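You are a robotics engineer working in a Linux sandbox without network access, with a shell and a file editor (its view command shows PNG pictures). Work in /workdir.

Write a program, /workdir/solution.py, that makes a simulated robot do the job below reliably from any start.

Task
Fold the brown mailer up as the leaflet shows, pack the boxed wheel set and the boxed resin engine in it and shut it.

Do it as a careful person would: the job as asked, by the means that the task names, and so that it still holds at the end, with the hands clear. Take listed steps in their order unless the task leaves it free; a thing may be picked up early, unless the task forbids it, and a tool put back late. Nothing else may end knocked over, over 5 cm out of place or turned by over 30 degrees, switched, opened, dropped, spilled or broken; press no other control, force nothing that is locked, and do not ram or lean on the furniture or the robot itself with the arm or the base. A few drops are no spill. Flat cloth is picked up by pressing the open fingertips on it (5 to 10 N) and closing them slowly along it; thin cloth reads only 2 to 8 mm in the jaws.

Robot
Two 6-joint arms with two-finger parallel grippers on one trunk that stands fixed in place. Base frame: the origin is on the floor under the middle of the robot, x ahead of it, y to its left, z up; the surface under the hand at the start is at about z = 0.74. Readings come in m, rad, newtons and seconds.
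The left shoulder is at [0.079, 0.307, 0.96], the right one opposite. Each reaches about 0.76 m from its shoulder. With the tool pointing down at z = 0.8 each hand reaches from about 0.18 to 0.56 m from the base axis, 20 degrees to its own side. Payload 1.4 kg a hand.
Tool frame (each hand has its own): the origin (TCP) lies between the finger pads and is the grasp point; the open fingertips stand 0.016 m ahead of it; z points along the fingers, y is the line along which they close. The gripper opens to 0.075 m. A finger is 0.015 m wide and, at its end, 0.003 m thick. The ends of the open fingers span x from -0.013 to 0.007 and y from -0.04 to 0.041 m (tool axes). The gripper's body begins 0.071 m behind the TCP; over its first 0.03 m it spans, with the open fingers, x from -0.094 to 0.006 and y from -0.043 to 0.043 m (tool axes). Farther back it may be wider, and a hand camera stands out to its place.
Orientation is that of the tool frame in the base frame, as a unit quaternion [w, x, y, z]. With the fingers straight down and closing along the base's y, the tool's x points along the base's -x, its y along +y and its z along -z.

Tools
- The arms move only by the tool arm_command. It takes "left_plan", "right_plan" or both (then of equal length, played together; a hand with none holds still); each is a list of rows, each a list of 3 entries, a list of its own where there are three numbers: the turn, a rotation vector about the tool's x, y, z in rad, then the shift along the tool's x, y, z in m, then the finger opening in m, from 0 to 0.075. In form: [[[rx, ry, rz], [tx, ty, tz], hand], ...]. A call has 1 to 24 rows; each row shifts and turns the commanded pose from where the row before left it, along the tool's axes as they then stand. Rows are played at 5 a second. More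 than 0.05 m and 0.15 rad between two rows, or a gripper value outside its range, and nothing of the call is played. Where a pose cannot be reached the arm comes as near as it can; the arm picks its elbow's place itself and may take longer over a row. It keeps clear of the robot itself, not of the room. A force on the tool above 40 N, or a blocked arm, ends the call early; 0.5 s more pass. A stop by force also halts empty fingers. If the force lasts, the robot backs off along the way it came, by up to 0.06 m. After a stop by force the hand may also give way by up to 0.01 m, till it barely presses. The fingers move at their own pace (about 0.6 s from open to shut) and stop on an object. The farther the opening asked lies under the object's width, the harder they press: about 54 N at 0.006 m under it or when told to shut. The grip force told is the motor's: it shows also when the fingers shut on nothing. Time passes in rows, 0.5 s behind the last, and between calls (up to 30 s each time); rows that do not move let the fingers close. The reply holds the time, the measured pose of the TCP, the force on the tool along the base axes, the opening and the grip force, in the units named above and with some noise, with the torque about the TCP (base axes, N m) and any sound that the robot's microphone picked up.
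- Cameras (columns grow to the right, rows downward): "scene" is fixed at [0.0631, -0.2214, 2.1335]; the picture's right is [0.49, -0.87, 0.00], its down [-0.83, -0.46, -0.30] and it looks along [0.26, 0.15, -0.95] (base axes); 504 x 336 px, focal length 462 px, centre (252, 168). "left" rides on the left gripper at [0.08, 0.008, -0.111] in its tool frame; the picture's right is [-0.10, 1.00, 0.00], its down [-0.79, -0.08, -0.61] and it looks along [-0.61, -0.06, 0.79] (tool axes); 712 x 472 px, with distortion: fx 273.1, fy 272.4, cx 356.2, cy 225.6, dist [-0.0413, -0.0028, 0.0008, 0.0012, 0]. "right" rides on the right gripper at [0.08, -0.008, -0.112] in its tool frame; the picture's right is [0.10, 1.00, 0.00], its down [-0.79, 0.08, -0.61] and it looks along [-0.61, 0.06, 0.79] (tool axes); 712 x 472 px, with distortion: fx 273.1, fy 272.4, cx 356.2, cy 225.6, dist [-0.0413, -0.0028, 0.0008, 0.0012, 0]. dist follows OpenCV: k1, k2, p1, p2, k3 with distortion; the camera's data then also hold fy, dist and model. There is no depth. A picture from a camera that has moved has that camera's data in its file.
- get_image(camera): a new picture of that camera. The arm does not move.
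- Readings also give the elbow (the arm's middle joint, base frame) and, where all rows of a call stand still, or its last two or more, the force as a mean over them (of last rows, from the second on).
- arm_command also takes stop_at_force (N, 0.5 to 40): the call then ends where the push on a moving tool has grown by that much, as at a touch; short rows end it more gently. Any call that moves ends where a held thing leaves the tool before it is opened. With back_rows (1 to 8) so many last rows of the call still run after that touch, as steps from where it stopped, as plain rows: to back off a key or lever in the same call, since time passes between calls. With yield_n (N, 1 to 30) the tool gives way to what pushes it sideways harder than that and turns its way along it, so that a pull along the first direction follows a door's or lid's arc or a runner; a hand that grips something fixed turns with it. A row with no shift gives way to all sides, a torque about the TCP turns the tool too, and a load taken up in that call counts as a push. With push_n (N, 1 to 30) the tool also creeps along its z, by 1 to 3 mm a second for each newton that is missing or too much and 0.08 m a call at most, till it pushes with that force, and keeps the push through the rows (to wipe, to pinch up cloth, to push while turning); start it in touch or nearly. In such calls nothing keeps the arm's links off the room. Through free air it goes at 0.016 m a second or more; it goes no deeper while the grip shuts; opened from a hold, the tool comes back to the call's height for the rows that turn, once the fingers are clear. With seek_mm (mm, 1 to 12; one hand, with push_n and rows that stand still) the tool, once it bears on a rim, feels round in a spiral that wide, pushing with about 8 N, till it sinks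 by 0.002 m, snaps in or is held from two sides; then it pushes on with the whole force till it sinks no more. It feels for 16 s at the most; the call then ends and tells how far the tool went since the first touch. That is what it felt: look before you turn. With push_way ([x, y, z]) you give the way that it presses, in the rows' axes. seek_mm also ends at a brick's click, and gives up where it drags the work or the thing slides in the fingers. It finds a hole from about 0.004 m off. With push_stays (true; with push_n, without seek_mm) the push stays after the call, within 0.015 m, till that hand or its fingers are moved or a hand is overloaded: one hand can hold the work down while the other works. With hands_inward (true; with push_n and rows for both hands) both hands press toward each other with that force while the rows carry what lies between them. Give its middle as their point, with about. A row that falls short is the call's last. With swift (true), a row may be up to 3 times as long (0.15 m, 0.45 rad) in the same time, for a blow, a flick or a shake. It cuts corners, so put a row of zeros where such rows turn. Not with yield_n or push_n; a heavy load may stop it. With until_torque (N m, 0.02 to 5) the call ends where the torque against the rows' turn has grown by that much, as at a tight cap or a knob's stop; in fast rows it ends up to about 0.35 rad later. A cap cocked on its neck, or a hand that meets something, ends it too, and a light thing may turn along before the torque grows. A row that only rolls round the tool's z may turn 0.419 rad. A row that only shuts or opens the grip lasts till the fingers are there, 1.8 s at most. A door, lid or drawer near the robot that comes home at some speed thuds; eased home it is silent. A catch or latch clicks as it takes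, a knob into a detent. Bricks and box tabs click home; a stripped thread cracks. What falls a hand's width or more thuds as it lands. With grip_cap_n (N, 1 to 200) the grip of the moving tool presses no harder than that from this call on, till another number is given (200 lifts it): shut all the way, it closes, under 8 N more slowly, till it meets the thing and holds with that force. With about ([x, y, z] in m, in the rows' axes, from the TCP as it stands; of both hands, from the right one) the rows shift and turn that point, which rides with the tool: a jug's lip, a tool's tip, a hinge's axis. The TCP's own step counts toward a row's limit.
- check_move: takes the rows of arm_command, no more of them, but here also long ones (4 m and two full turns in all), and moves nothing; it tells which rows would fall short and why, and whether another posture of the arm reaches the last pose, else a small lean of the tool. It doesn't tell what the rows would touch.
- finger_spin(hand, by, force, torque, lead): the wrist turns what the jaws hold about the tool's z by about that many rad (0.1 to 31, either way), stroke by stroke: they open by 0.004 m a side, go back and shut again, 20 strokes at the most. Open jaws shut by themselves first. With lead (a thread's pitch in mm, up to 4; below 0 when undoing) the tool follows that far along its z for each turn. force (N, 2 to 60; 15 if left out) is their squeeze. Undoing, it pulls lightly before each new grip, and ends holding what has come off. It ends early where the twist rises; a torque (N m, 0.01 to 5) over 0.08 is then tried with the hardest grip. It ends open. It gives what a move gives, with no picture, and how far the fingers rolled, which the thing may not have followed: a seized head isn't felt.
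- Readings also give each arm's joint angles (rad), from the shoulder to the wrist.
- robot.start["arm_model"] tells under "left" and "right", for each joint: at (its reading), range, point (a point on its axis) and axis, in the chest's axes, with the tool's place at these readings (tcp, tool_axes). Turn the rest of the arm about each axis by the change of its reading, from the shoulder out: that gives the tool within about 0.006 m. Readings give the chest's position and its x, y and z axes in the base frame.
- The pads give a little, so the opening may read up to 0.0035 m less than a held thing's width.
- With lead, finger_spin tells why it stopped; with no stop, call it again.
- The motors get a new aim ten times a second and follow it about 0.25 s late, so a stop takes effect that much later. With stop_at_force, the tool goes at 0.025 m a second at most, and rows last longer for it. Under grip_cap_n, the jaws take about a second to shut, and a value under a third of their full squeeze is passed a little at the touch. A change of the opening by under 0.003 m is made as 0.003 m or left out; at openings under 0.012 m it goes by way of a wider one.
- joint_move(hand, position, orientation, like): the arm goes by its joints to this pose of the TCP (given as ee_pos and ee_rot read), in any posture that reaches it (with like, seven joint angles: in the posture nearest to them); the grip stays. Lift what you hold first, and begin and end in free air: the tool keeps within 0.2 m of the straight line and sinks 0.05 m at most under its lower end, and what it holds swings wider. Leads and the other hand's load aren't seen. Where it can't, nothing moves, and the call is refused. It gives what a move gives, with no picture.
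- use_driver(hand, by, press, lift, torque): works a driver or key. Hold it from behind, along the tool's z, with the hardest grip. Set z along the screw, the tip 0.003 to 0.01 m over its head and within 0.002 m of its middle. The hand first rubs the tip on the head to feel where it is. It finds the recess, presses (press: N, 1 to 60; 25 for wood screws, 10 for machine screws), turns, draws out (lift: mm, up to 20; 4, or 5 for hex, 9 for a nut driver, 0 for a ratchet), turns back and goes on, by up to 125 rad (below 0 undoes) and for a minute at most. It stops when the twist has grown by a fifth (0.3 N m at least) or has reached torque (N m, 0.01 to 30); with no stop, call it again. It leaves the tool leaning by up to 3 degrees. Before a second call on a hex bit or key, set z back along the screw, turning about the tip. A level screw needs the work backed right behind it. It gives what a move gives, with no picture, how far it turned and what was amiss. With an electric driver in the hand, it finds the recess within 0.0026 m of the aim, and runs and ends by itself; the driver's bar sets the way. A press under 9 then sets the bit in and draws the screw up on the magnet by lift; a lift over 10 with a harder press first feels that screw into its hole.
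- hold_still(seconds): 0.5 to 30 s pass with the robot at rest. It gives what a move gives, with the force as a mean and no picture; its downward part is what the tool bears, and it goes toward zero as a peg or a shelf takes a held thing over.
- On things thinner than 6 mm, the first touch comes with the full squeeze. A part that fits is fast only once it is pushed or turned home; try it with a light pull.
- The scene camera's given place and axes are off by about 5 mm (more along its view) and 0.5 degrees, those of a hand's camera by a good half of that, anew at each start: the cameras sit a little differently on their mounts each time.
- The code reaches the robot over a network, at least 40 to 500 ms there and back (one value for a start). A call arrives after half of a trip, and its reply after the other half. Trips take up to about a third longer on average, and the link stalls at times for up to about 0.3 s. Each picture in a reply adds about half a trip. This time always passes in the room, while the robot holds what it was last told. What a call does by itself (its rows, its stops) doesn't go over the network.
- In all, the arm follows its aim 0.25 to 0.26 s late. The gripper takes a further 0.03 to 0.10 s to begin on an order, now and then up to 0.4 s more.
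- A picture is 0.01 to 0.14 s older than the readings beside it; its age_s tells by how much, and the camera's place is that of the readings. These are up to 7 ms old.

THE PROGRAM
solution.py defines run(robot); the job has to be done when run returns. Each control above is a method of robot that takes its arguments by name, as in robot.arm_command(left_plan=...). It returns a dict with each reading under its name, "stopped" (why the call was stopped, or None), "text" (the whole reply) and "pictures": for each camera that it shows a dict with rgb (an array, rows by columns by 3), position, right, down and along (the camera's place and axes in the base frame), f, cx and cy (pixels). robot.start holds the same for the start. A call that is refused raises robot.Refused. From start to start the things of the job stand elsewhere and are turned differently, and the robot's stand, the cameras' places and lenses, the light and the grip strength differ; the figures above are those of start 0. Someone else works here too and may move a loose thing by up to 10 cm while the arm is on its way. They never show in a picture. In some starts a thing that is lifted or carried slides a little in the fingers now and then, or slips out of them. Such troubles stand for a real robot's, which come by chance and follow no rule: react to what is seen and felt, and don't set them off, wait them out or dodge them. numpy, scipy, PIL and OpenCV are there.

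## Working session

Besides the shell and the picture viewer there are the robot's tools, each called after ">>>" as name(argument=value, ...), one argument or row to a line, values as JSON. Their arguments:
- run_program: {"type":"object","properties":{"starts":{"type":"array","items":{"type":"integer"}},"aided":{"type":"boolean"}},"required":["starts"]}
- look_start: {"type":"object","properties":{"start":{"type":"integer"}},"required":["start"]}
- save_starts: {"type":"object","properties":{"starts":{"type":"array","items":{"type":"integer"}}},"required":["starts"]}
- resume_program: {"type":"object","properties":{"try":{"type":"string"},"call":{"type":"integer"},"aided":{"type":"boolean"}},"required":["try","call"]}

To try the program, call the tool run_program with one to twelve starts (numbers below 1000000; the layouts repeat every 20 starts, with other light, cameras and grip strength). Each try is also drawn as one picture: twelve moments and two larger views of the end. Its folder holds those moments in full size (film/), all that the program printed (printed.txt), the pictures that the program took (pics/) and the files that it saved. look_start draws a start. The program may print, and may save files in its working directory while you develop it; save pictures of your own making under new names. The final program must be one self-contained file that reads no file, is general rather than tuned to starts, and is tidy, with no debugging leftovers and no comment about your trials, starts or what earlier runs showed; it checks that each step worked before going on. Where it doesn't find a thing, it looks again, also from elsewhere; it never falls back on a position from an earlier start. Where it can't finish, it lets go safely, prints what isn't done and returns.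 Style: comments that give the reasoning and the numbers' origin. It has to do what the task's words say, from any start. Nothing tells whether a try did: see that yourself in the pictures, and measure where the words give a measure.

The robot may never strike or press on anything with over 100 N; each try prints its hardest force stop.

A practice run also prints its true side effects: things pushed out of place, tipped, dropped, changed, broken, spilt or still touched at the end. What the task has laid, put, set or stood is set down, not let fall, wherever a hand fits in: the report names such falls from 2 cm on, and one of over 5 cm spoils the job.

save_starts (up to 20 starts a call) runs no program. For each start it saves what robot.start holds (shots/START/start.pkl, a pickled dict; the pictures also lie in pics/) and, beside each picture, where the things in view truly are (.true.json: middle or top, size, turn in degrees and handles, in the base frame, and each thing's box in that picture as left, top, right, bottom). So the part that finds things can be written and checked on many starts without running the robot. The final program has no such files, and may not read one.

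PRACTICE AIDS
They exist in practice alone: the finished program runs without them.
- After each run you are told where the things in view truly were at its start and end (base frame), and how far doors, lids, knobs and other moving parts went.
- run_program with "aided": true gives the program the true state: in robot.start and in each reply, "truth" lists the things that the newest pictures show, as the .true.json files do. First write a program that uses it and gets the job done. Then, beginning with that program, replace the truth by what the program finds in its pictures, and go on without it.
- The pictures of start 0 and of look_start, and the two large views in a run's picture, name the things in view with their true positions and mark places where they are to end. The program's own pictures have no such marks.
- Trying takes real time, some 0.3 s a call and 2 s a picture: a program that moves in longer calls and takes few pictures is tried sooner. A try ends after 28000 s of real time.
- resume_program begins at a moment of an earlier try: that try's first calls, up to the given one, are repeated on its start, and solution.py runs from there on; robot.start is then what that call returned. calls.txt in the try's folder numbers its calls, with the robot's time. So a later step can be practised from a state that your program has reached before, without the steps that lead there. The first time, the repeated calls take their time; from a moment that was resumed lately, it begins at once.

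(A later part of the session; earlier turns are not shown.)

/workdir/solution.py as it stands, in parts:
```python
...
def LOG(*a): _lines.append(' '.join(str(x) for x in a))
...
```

>>> run_program(
  starts=[114,119,77,78,82,88],
  aided=true,
)

```text
start 114: the program ran to its end; ended at 1380 s after 585 calls; force stops 0; side effects: none; picture: runs/102_start114/film.png
truly, at the start (base frame, m): brown mailer middle [0.253, -0.026, 0.741], turned -116.0 degrees; boxed wheel set middle [0.446, 0.226, 0.749], turned -135.0 degrees; brown mailer inside top [0.256, -0.028, 0.743], turned -116.0 degrees; boxed resin engine middle [0.469, -0.28, 0.749], turned -44.0 degrees; brown mailer left outer wall middle [0.308, 0.086, 0.741], turned to -0.0 degrees (shut 90.0, open 0.0); brown mailer left front ear middle [0.226, 0.115, 0.741], turned to -0.0 degrees (shut 90.0, open 0.0); brown mailer left wall top middle [0.323, 0.117, 0.741], turned to 0.0 degrees (shut 90.0, open 0.0); brown mailer front wall middle [0.174, 0.012, 0.741], turned to 0.0 degrees (shut 90.0, open 0.0); brown mailer left inner wall middle [0.339, 0.148, 0.741], turned to 0.0 degrees (shut 90.0, open 0.0); brown mailer left back ear middle [0.381, 0.038, 0.741], turned to 0.0 degrees (shut 90.0, open 0.0); brown mailer back wall middle [0.332, -0.065, 0.741], turned to -0.0 degrees (shut 90.0, open 0.0); brown mailer left lid wing middle [0.456, -0.009, 0.741], turned to 0.0 degrees (shut 90.0, open 0.0); brown mailer right outer wall middle [0.197, -0.138, 0.741], turned to -0.0 degrees (shut 90.0, open 0.0); brown mailer lid middle [0.409, -0.104, 0.741], turned to -0.0 degrees (shut 90.0, open 0.0); brown mailer right back ear middle [0.279, -0.168, 0.741], turned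 to 0.0 degrees (shut 90.0, open 0.0); brown mailer right wall top middle [0.182, -0.17, 0.741], turned to 0.0 degrees (shut 90.0, open 0.0)
truly, at the end (base frame, m): brown mailer right wall top middle [0.364, -0.089, 0.804], turned to 92.7 degrees (shut 90.0, open 0.0); brown mailer left wall top middle [0.357, 0.092, 0.804], turned to 92.8 degrees (shut 90.0, open 0.0); folded blue t-shirt middle [0.46, 0.703, 0.771], turned -89.0 degrees; brown mailer right outer wall middle [0.364, -0.092, 0.773], turned to 89.6 degrees (shut 90.0, open 0.0); brown mailer left outer wall middle [0.357, 0.095, 0.773], turned to 89.6 degrees (shut 90.0, open 0.0); brown mailer right inner wall middle [0.364, -0.085, 0.773], turned to 86.7 degrees (shut 90.0, open 0.0); brown mailer left inner wall middle [0.357, 0.088, 0.773], turned to 86.6 degrees (shut 90.0, open 0.0); brown mailer left lid wing middle [0.358, 0.082, 0.779], turned to 93.7 degrees (shut 90.0, open 0.0); folded blue t-shirt middle [0.463, 0.707, 0.75], turned -91.0 degrees; brown mailer lid middle [0.361, 0.002, 0.802], turned to 91.2 degrees (shut 90.0, open 0.0); brown mailer front wall middle [0.304, -0.001, 0.773], turned to 89.2 degrees (shut 90.0, open 0.0)
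truly, parts that move: brown mailer left outer wall turns from 90 (shut) to 0 (open) degrees: -0 at the start, -0.1 to 93.1 on the way, 89.6 at the end; brown mailer left front ear turns from 90 (shut) to 0 (open) degrees: -0 at the start, -8.9 to 116.4 on the way, 89.5 at the end; brown mailer left wall top turns from 90 (shut) to 0 (open) degrees: 0 at the start, -1.3 to 94.1 on the way, 92.8 at the end; brown mailer front wall turns from 90 (shut) to 0 (open) degrees: 0 at the start, 0 to 139.2 on the way, 89.2 at the end; brown mailer left inner wall turns from 90 (shut) to 0 (open) degrees: 0 at the start, -0.1 to 132.9 on the way, 86.6 at the end; brown mailer left back ear turns from 90 (shut) to 0 (open) degrees: 0 at the start, -10.4 to 115.6 on the way, 89.5 at the end; brown mailer back wall turns from 90 (shut) to 0 (open) degrees: -0 at the start, -0 to 91.2 on the way, 91.2 at the end; brown mailer left lid wing turns from 90 (shut) to 0 (open) degrees: 0 at the start, -26.7 to 164.3 on the way, 93.7 at the end

start 119: the program ran to its end; ended at 1190 s after 587 calls; force stops 0; side effects: none; picture: runs/102_start119/film.png
truly, at the start (base frame, m): brown mailer middle [0.299, -0.094, 0.741], turned -103.0 degrees; boxed wheel set middle [0.475, 0.149, 0.749], turned 132.0 degrees; brown mailer inside top [0.303, -0.095, 0.743], turned -103.0 degrees; boxed resin engine middle [0.44, -0.417, 0.749], turned 96.0 degrees; brown mailer right back ear middle [0.357, -0.226, 0.741], turned to 0.0 degrees (shut 90.0, open 0.0); brown mailer right wall top middle [0.263, -0.25, 0.741], turned to 0.0 degrees (shut 90.0, open 0.0); brown mailer right lid wing middle [0.445, -0.237, 0.741], turned to 0.0 degrees (shut 90.0, open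 0.0); brown mailer right inner wall middle [0.255, -0.283, 0.741], turned to 0.0 degrees (shut 90.0, open 0.0); brown mailer right outer wall middle [0.271, -0.216, 0.741], turned to -0.0 degrees (shut 90.0, open 0.0); brown mailer back wall middle [0.385, -0.115, 0.741], turned to -0.0 degrees (shut 90.0, open 0.0); brown mailer lid middle [0.469, -0.134, 0.741], turned to -0.0 degrees (shut 90.0, open 0.0); brown mailer right front ear middle [0.189, -0.186, 0.741], turned to -0.0 degrees (shut 90.0, open 0.0); folded blue t-shirt middle [0.51, 0.553, 0.771], turned -89.0 degrees; brown mailer tuck flap middle [0.55, -0.153, 0.741], turned to -0.0 degrees (shut 90.0, open 0.0); brown mailer front wall middle [0.214, -0.074, 0.741], turned to 0.0 degrees (shut 90.0, open 0.0); folded blue t-shirt middle [0.513, 0.557, 0.75], turned -91.0 degrees
truly, at the end (base frame, m): folded blue t-shirt middle [0.51, 0.553, 0.771], turned -89.0 degrees; folded blue t-shirt middle [0.513, 0.557, 0.75], turned -91.0 degrees; brown mailer left wall top middle [0.362, 0.093, 0.804], turned to 92.7 degrees (shut 90.0, open 0.0); brown mailer right wall top middle [0.371, -0.088, 0.804], turned to 92.7 degrees (shut 90.0, open 0.0); brown mailer left outer wall middle [0.362, 0.096, 0.773], turned to 89.6 degrees (shut 90.0, open 0.0); brown mailer right outer wall middle [0.371, -0.091, 0.773], turned to 89.6 degrees (shut 90.0, open 0.0); brown mailer left inner wall middle [0.362, 0.089, 0.773], turned to 86.6 degrees (shut 90.0, open 0.0); brown mailer left lid wing middle [0.363, 0.083, 0.779], turned to 94.5 degrees (shut 90.0, open 0.0); brown mailer right inner wall middle [0.371, -0.084, 0.773], turned to 86.6 degrees (shut 90.0, open 0.0); brown mailer lid middle [0.367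, 0.003, 0.802], turned to 91.2 degrees (shut 90.0, open 0.0); brown mailer front wall middle [0.309, 0.0, 0.773], turned to 89.2 degrees (shut 90.0, open 0.0)
truly, parts that move: brown mailer right back ear turns from 90 (shut) to 0 (open) degrees: 0 at the start, -5.7 to 145.4 on the way, 89.5 at the end; brown mailer right wall top turns from 90 (shut) to 0 (open) degrees: 0 at the start, -1.4 to 94 on the way, 92.7 at the end; brown mailer right lid wing turns from 90 (shut) to 0 (open) degrees: 0 at the start, -1.5 to 164.7 on the way, 93.2 at the end; brown mailer right inner wall turns from 90 (shut) to 0 (open) degrees: 0 at the start, 0 to 138.6 on the way, 86.6 at the end; brown mailer right outer wall turns from 90 (shut) to 0 (open) degrees: -0 at the start, -0.1 to 110.5 on the way, 89.6 at the end; brown mailer back wall turns from 90 (shut) to 0 (open) degrees: -0 at the start, -0 to 93.4 on the way, 91.2 at the end; brown mailer lid turns from 90 (shut) to 0 (open) degrees: -0 at the start, -11.7 to 91.2 on the way, 91.2 at the end; brown mailer right front ear turns from 90 (shut) to 0 (open) degrees: -0 at the start, -4.9 to 148.8 on the way, 89.5 at the end

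start 77: the program ran to its end; ended at 1310 s after 587 calls; force stops 0; side effects: none; picture: runs/102_start77/film.png
truly, at the start (base frame, m): brown mailer middle [0.312, 0.01, 0.741], turned -78.0 degrees; boxed wheel set middle [0.518, 0.26, 0.749], turned 20.0 degrees; brown mailer inside top [0.316, 0.011, 0.743], turned -78.0 degrees; boxed resin engine middle [0.52, -0.241, 0.749], turned -102.0 degrees; brown mailer left inner wall middle [0.273, 0.2, 0.741], turned to 0.0 degrees (shut 90.0, open 0.0); folded blue t-shirt middle [0.51, 0.653, 0.771], turned -89.0 degrees; brown mailer left wall top middle [0.28, 0.167, 0.741], turned to 0.0 degrees (shut 90.0, open 0.0); folded blue t-shirt middle [0.513, 0.657, 0.75], turned -91.0 degrees; brown mailer right inner wall middle [0.352, -0.18, 0.741], turned to 0.0 degrees (shut 90.0, open 0.0); brown mailer left outer wall middle [0.287, 0.133, 0.741], turned to -0.0 degrees (shut 90.0, open 0.0); brown mailer left back ear middle [0.374, 0.14, 0.741], turned to 0.0 degrees (shut 90.0, open 0.0); brown mailer right wall top middle [0.345, -0.146, 0.741], turned to 0.0 degrees (shut 90.0, open 0.0); brown mailer left front ear middle [0.204, 0.105, 0.741], turned to -0.0 degrees (shut 90.0, open 0.0); brown mailer left lid wing middle [0.462, 0.149, 0.741], turned to 0.0 degrees (shut 90.0, open 0.0)
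truly, at the end (base frame, m): folded blue t-shirt middle [0.51, 0.653, 0.771], turned -89.0 degrees; brown mailer right wall top middle [0.384, -0.096, 0.804], turned to 92.6 degrees (shut 90.0, open 0.0); brown mailer right outer wall middle [0.384, -0.099, 0.773], turned to 89.6 degrees (shut 90.0, open 0.0); folded blue t-shirt middle [0.513, 0.657, 0.75], turned -91.0 degrees; brown mailer left wall top middle [0.38, 0.084, 0.804], turned to 92.7 degrees (shut 90.0, open 0.0); brown mailer right inner wall middle [0.384, -0.092, 0.773], turned to 86.7 degrees (shut 90.0, open 0.0); brown mailer left outer wall middle [0.38, 0.088, 0.773], turned to 89.6 degrees (shut 90.0, open 0.0); brown mailer left inner wall middle [0.38, 0.081, 0.773], turned to 86.6 degrees (shut 90.0, open 0.0); brown mailer left lid wing middle [0.381, 0.075, 0.779], turned to 93.9 degrees (shut 90.0, open 0.0); brown mailer lid middle [0.382, -0.006, 0.802], turned to 91.2 degrees (shut 90.0, open 0.0); brown mailer front wall middle [0.325, -0.007, 0.773], turned to 89.2 degrees (shut 90.0, open 0.0)
truly, parts that move: brown mailer left inner wall turns from 90 (shut) to 0 (open) degrees: 0 at the start, 0 to 133.8 on the way, 86.6 at the end; brown mailer left wall top turns from 90 (shut) to 0 (open) degrees: 0 at the start, -1.4 to 94.1 on the way, 92.7 at the end; brown mailer right inner wall turns from 90 (shut) to 0 (open) degrees: 0 at the start, -0.1 to 139.2 on the way, 86.7 at the end; brown mailer left outer wall turns from 90 (shut) to 0 (open) degrees: -0 at the start, -0 to 93.9 on the way, 89.6 at the end; brown mailer left back ear turns from 90 (shut) to 0 (open) degrees: 0 at the start, -9.6 to 114.9 on the way, 89.5 at the end; brown mailer right wall top turns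 from 90 (shut) to 0 (open) degrees: 0 at the start, -1.4 to 94 on the way, 92.6 at the end; brown mailer left front ear turns from 90 (shut) to 0 (open) degrees: -0 at the start, -6.4 to 116 on the way, 89.5 at the end; brown mailer left lid wing turns from 90 (shut) to 0 (open) degrees: 0 at the start, -25.7 to 164.9 on the way, 93.9 at the end

start 78: the program ran to its end; ended at 1232 s after 557 calls; force stops 0; side effects: none; picture: runs/102_start78/film.png
truly, at the start (base frame, m): brown mailer middle [0.283, 0.05, 0.741], turned -65.0 degrees; boxed wheel set middle [0.396, 0.325, 0.749], turned -56.0 degrees; brown mailer inside top [0.287, 0.052, 0.743], turned -65.0 degrees; boxed resin engine middle [0.437, -0.251, 0.749], turned -59.0 degrees; brown mailer right front ear middle [0.252, -0.09, 0.741], turned to -0.0 degrees (shut 90.0, open 0.0); brown mailer right outer wall middle [0.335, -0.063, 0.741], turned to -0.0 degrees (shut 90.0, open 0.0); brown mailer right wall top middle [0.35, -0.095, 0.741], turned to 0.0 degrees (shut 90.0, open 0.0); brown mailer front wall middle [0.203, 0.014, 0.741], turned to 0.0 degrees (shut 90.0, open 0.0); brown mailer right inner wall middle [0.364, -0.126, 0.741], turned to 0.0 degrees (shut 90.0, open 0.0); brown mailer left back ear middle [0.314, 0.191, 0.741], turned to 0.0 degrees (shut 90.0, open 0.0); brown mailer left outer wall middle [0.231, 0.164, 0.741], turned to -0.0 degrees (shut 90.0, open 0.0); brown mailer left wall top middle [0.217, 0.196, 0.741], turned to 0.0 degrees (shut 90.0, open 0.0); brown mailer right back ear middle [0.41, -0.018, 0.741], turned to 0.0 degrees (shut 90.0, open 0.0); brown mailer back wall middle [0.363, 0.087, 0.741], turned to -0.0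 degrees (shut 90.0, open 0.0); brown mailer left inner wall middle [0.203, 0.227, 0.741], turned to 0.0 degrees (shut 90.0, open 0.0); brown mailer left lid wing middle [0.398, 0.219, 0.741], turned to 0.0 degrees (shut 90.0, open 0.0)
truly, at the end (base frame, m): brown mailer middle [0.346, 0.01, 0.741], turned -88.0 degrees; brown mailer left wall top middle [0.343, 0.101, 0.804], turned to 92.6 degrees (shut 90.0, open 0.0); brown mailer left outer wall middle [0.343, 0.104, 0.773], turned to 89.6 degrees (shut 90.0, open 0.0); brown mailer right wall top middle [0.35, -0.08, 0.804], turned to 92.6 degrees (shut 90.0, open 0.0); brown mailer left inner wall middle [0.343, 0.097, 0.773], turned to 86.7 degrees (shut 90.0, open 0.0); folded blue t-shirt middle [0.46, 0.703, 0.771], turned -89.0 degrees; brown mailer left lid wing middle [0.344, 0.091, 0.779], turned to 93.2 degrees (shut 90.0, open 0.0); brown mailer right outer wall middle [0.35, -0.083, 0.773], turned to 89.6 degrees (shut 90.0, open 0.0); brown mailer right inner wall middle [0.35, -0.076, 0.773], turned to 86.7 degrees (shut 90.0, open 0.0); folded blue t-shirt middle [0.463, 0.707, 0.75], turned -91.0 degrees; brown mailer lid middle [0.347, 0.01, 0.802], turned to 91.2 degrees (shut 90.0, open 0.0); brown mailer front wall middle [0.29, 0.008, 0.773], turned to 89.2 degrees (shut 90.0, open 0.0)
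truly, parts that move: brown mailer right front ear turns from 90 (shut) to 0 (open) degrees: -0 at the start, -4.5 to 150.6 on the way, 89.5 at the end; brown mailer right outer wall turns from 90 (shut) to 0 (open) degrees: -0 at the start, -0.3 to 112.3 on the way, 89.6 at the end; brown mailer right wall top turns from 90 (shut) to 0 (open) degrees: 0 at the start, -1.5 to 94 on the way, 92.6 at the end; brown mailer front wall turns from 90 (shut) to 0 (open) degrees: 0 at the start, 0 to 137 on the way, 89.2 at the end; brown mailer right inner wall turns from 90 (shut) to 0 (open) degrees: 0 at the start, -0.1 to 136.8 on the way, 86.7 at the end; brown mailer left back ear turns from 90 (shut) to 0 (open) degrees: 0 at the start, -9.3 to 119.8 on the way, 89.5 at the end; brown mailer left outer wall turns from 90 (shut) to 0 (open) degrees: -0 at the start, -0.1 to 94.9 on the way, 89.6 at the end; brown mailer left wall top turns from 90 (shut) to 0 (open) degrees: 0 at the start, -1.5 to 94.1 on the way, 92.6 at the end

start 82: the program ran to its end; ended at 1244 s after 607 calls; force stops 0; side effects: none; picture: runs/102_start82/film.png
truly, at the start (base frame, m): brown mailer middle [0.264, -0.011, 0.741], turned -114.0 degrees; boxed wheel set middle [0.441, 0.213, 0.749], turned 124.0 degrees; brown mailer inside top [0.267, -0.012, 0.743], turned -114.0 degrees; boxed resin engine middle [0.524, -0.29, 0.749], turned 24.0 degrees; folded blue t-shirt middle [0.51, 0.603, 0.771], turned -89.0 degrees; folded blue t-shirt middle [0.513, 0.607, 0.75], turned -91.0 degrees; brown mailer left inner wall middle [0.343, 0.167, 0.741], turned to 0.0 degrees (shut 90.0, open 0.0); brown mailer right inner wall middle [0.185, -0.188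, 0.741], turned to 0.0 degrees (shut 90.0, open 0.0); brown mailer left wall top middle [0.329, 0.135, 0.741], turned to 0.0 degrees (shut 90.0, open 0.0); brown mailer left front ear middle [0.231, 0.13, 0.741], turned to -0.0 degrees (shut 90.0, open 0.0); brown mailer right wall top middle [0.199, -0.157, 0.741], turned to 0.0 degrees (shut 90.0, open 0.0); brown mailer right lid wing middle [0.38, -0.178, 0.741], turned to 0.0 degrees (shut 90.0, open 0.0); brown mailer right back ear middle [0.296, -0.151, 0.741], turned to 0.0 degrees (shut 90.0, open 0.0); brown mailer left outer wall middle [0.315, 0.104, 0.741], turned to -0.0 degrees (shut 90.0, open 0.0); brown mailer right outer wall middle [0.213, -0.125, 0.741], turned to -0.0 degrees (shut 90.0, open 0.0)
truly, at the end (base frame, m): folded blue t-shirt middle [0.51, 0.603, 0.771], turned -89.0 degrees; folded blue t-shirt middle [0.513, 0.607, 0.75], turned -91.0 degrees; brown mailer right wall top middle [0.374, -0.094, 0.804], turned to 92.7 degrees (shut 90.0, open 0.0); brown mailer left wall top middle [0.375, 0.086, 0.804], turned to 92.8 degrees (shut 90.0, open 0.0); brown mailer right outer wall middle [0.374, -0.097, 0.773], turned to 89.6 degrees (shut 90.0, open 0.0); brown mailer left outer wall middle [0.375, 0.09, 0.773], turned to 89.6 degrees (shut 90.0, open 0.0); brown mailer right inner wall middle [0.374, -0.09, 0.773], turned to 86.6 degrees (shut 90.0, open 0.0); brown mailer right lid wing middle [0.375, -0.085, 0.779], turned to 92.9 degrees (shut 90.0, open 0.0); brown mailer left inner wall middle [0.375, 0.083, 0.773], turned to 86.6 degrees (shut 90.0, open 0.0); brown mailer left lid wing middle [0.376, 0.077, 0.779], turned to 93.3 degrees (shut 90.0, open 0.0); brown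 mailer lid middle [0.375, -0.004, 0.802], turned to 91.1 degrees (shut 90.0, open 0.0); brown mailer front wall middle [0.318, -0.003, 0.773], turned to 89.3 degrees (shut 90.0, open 0.0)
truly, parts that move: brown mailer left inner wall turns from 90 (shut) to 0 (open) degrees: 0 at the start, 0 to 136.2 on the way, 86.6 at the end; brown mailer right inner wall turns from 90 (shut) to 0 (open) degrees: 0 at the start, 0 to 139.6 on the way, 86.6 at the end; brown mailer left wall top turns from 90 (shut) to 0 (open) degrees: 0 at the start, -1.4 to 94.1 on the way, 92.8 at the end; brown mailer left front ear turns from 90 (shut) to 0 (open) degrees: -0 at the start, -7.6 to 116.5 on the way, 89.5 at the end; brown mailer right wall top turns from 90 (shut) to 0 (open) degrees: 0 at the start, -1.4 to 94 on the way, 92.7 at the end; brown mailer right lid wing turns from 90 (shut) to 0 (open) degrees: 0 at the start, -1.5 to 163.9 on the way, 92.9 at the end; brown mailer right back ear turns from 90 (shut) to 0 (open) degrees: 0 at the start, -5 to 145.1 on the way, 89.5 at the end; brown mailer left outer wall turns from 90 (shut) to 0 (open) degrees: -0 at the start, -0.1 to 95.3 on the way, 89.6 at the end

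start 88: the program ran to its end; ended at 1202 s after 572 calls; force stops 1, the hardest at 40 N; side effects: none; picture: runs/102_start88/film.png
truly, at the start (base frame, m): brown mailer middle [0.254, -0.043, 0.741], turned -76.0 degrees; boxed wheel set middle [0.387, 0.225, 0.749], turned 115.0 degrees; brown mailer inside top [0.258, -0.042, 0.743], turned -76.0 degrees; boxed resin engine middle [0.441, -0.203, 0.749], turned -78.0 degrees; brown mailer right back ear middle [0.367, -0.133, 0.741], turned to 0.0 degrees (shut 90.0, open 0.0); brown mailer right wall top middle [0.294, -0.198, 0.741], turned to 0.0 degrees (shut 90.0, open 0.0); brown mailer right outer wall middle [0.286, -0.164, 0.741], turned to -0.0 degrees (shut 90.0, open 0.0); brown mailer right inner wall middle [0.303, -0.231, 0.741], turned to 0.0 degrees (shut 90.0, open 0.0); brown mailer left outer wall middle [0.223, 0.078, 0.741], turned to -0.0 degrees (shut 90.0, open 0.0); brown mailer left back ear middle [0.309, 0.09, 0.741], turned to 0.0 degrees (shut 90.0, open 0.0); brown mailer left wall top middle [0.214, 0.112, 0.741], turned to 0.0 degrees (shut 90.0, open 0.0); brown mailer right lid wing middle [0.45, -0.101, 0.741], turned to 0.0 degrees (shut 90.0, open 0.0); brown mailer left inner wall middle [0.206, 0.145, 0.741], turned to 0.0 degrees (shut 90.0, open 0.0); brown mailer right front ear middle [0.199, -0.176, 0.741], turned to -0.0 degrees (shut 90.0, open 0.0); brown mailer back wall middle [0.34, -0.021, 0.741], turned to -0.0 degrees (shut 90.0, open 0.0); brown mailer left front ear middle [0.142, 0.047, 0.741], turned to -0.0 degrees (shut 90.0, open 0.0)
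truly, at the end (base frame, m): brown mailer right wall top middle [0.355, -0.093, 0.804], turned to 92.7 degrees (shut 90.0, open 0.0); brown mailer left wall top middle [0.36, 0.087, 0.804], turned to 92.9 degrees (shut 90.0, open 0.0); folded blue t-shirt middle [0.46, 0.703, 0.771], turned -89.0 degrees; brown mailer right outer wall middle [0.355, -0.096, 0.773], turned to 89.6 degrees (shut 90.0, open 0.0); brown mailer left outer wall middle [0.36, 0.091, 0.773], turned to 89.6 degrees (shut 90.0, open 0.0); brown mailer right inner wall middle [0.355, -0.089, 0.773], turned to 86.6 degrees (shut 90.0, open 0.0); brown mailer left inner wall middle [0.36, 0.083, 0.773], turned to 86.5 degrees (shut 90.0, open 0.0); brown mailer left lid wing middle [0.361, 0.078, 0.779], turned to 92.5 degrees (shut 90.0, open 0.0); folded blue t-shirt middle [0.463, 0.707, 0.75], turned -91.0 degrees; brown mailer lid middle [0.358, -0.003, 0.802], turned to 91.2 degrees (shut 90.0, open 0.0)
truly, parts that move: brown mailer right back ear turns from 90 (shut) to 0 (open) degrees: 0 at the start, -4.8 to 148.9 on the way, 89.5 at the end; brown mailer right wall top turns from 90 (shut) to 0 (open) degrees: 0 at the start, -1.4 to 94 on the way, 92.7 at the end; brown mailer right outer wall turns from 90 (shut) to 0 (open) degrees: -0 at the start, -2.4 to 111.7 on the way, 89.6 at the end; brown mailer right inner wall turns from 90 (shut) to 0 (open) degrees: 0 at the start, 0 to 139.8 on the way, 86.6 at the end; brown mailer left outer wall turns from 90 (shut) to 0 (open) degrees: -0 at the start, -0.4 to 95 on the way, 89.6 at the end; brown mailer left back ear turns from 90 (shut) to 0 (open) degrees: 0 at the start, -9.9 to 115.1 on the way, 89.5 at the end; brown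 mailer left wall top turns from 90 (shut) to 0 (open) degrees: 0 at the start, -1.5 to 94.2 on the way, 92.9 at the end; brown mailer right lid wing turns from 90 (shut) to 0 (open) degrees: 0 at the start, -2.1 to 163.2 on the way, 92.7 at the end
```

```bash
cd /workdir; cat src/*.py > solution.py && python3 -m py_compile solution.py && cp solution.py /tmp/solution_final2.py && cp -r src /tmp/src_final2
for d in runs/102_*; do echo "$d: $(sed -n '/tuck the lid in/,$p' $d/log.txt | grep -E '^STEP|^  M' | sed -E 's/^STEP [0-9]+ ([a-z ]+) t=.*/[\1]/; s/^  M.* (L=[0-9]+ T=[0-9]+).*/\1/' | tr '\n' ' ')"; grep -h "TROUBLE" $d/log.txt | cut -c1-140; done; grep -B4 "TROUBLE a move ended" runs/102_start88/log.txt | cut -c1-200 | head -8;  grep -E "^STEP|TROUBLE a move" runs/102_start88/log.txt | grep -B1 TROUBLE | cut -c1-80
```

```text
runs/102_start114: [tuck the lid in] L=70 T=112 L=91 T=88 L=91 T=88 [press again] L=91 T=88 
TROUBLE the wheel set is no longer there
runs/102_start119: [tuck the lid in] L=70 T=120 L=91 T=88 L=91 T=88 [press again] L=91 T=88 
TROUBLE the resin engine is no longer there
runs/102_start77: [tuck the lid in] L=70 T=116 L=91 T=88 L=91 T=88 [press again] L=91 T=88 
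TROUBLE the wheel set is no longer there
runs/102_start78: [tuck the lid in] L=70 T=125 L=91 T=88 L=91 T=88 [press again] L=91 T=88 
runs/102_start82: [tuck the lid in] L=71 T=115 L=91 T=90 L=91 T=90 [press again] L=91 T=90 
TROUBLE the wheel set is no longer there
runs/102_start88: [tuck the lid in] L=71 T=118 L=91 T=88 L=91 T=88 [press again] L=91 T=88 
TROUBLE a move ended early: stopped in row 2 (left hand): the force on the tool passed its limit at 40 N (the readings are from after the st
256  L 26,78,31 F-0.5,-0.2,-3.0 g2/54 M=(388,-1,0,-2,0) lbe=115 B=86 lw=-12 L=-2 
257  L 26,78,31 F-0.6,-0.2,-3.0 g2/55 M=(389,-1,0,-2,0) 
258  L 27,105,33 F-2.4,1.0,1.1 g2/55 M=(389,-1,1,-2,0) lbe=65 B=85 
259  L 25,99,33|30,111,33 F0.1,-0.2,-0.0 g12/0 M=(389,0,0,-3,0) ri=20 B=77 {'stopped': 'stopped in row 2 (left hand): the force on the tool passed its limit at 40 N (the readings are from after the st
TROUBLE a move ended early: stopped in row 2 (left hand): the force on the tool passed its limit at 40 N (the readings are from after the stop); the commanded pose is now the measured one
STEP 246 stand the back wall up t=475
TROUBLE a move ended early: stopped in row 2 (left hand): the force on the tool 
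```

```bash
cd /workdir && cat src/*.py > solution.py && python3 -m py_compile solution.py && cmp solution.py /tmp/solution_final2.py && grep -c "pickle\|truth\|LOG\|experiment" solution.py; wc -l solution.py
```

```text
0
1939 solution.py
```

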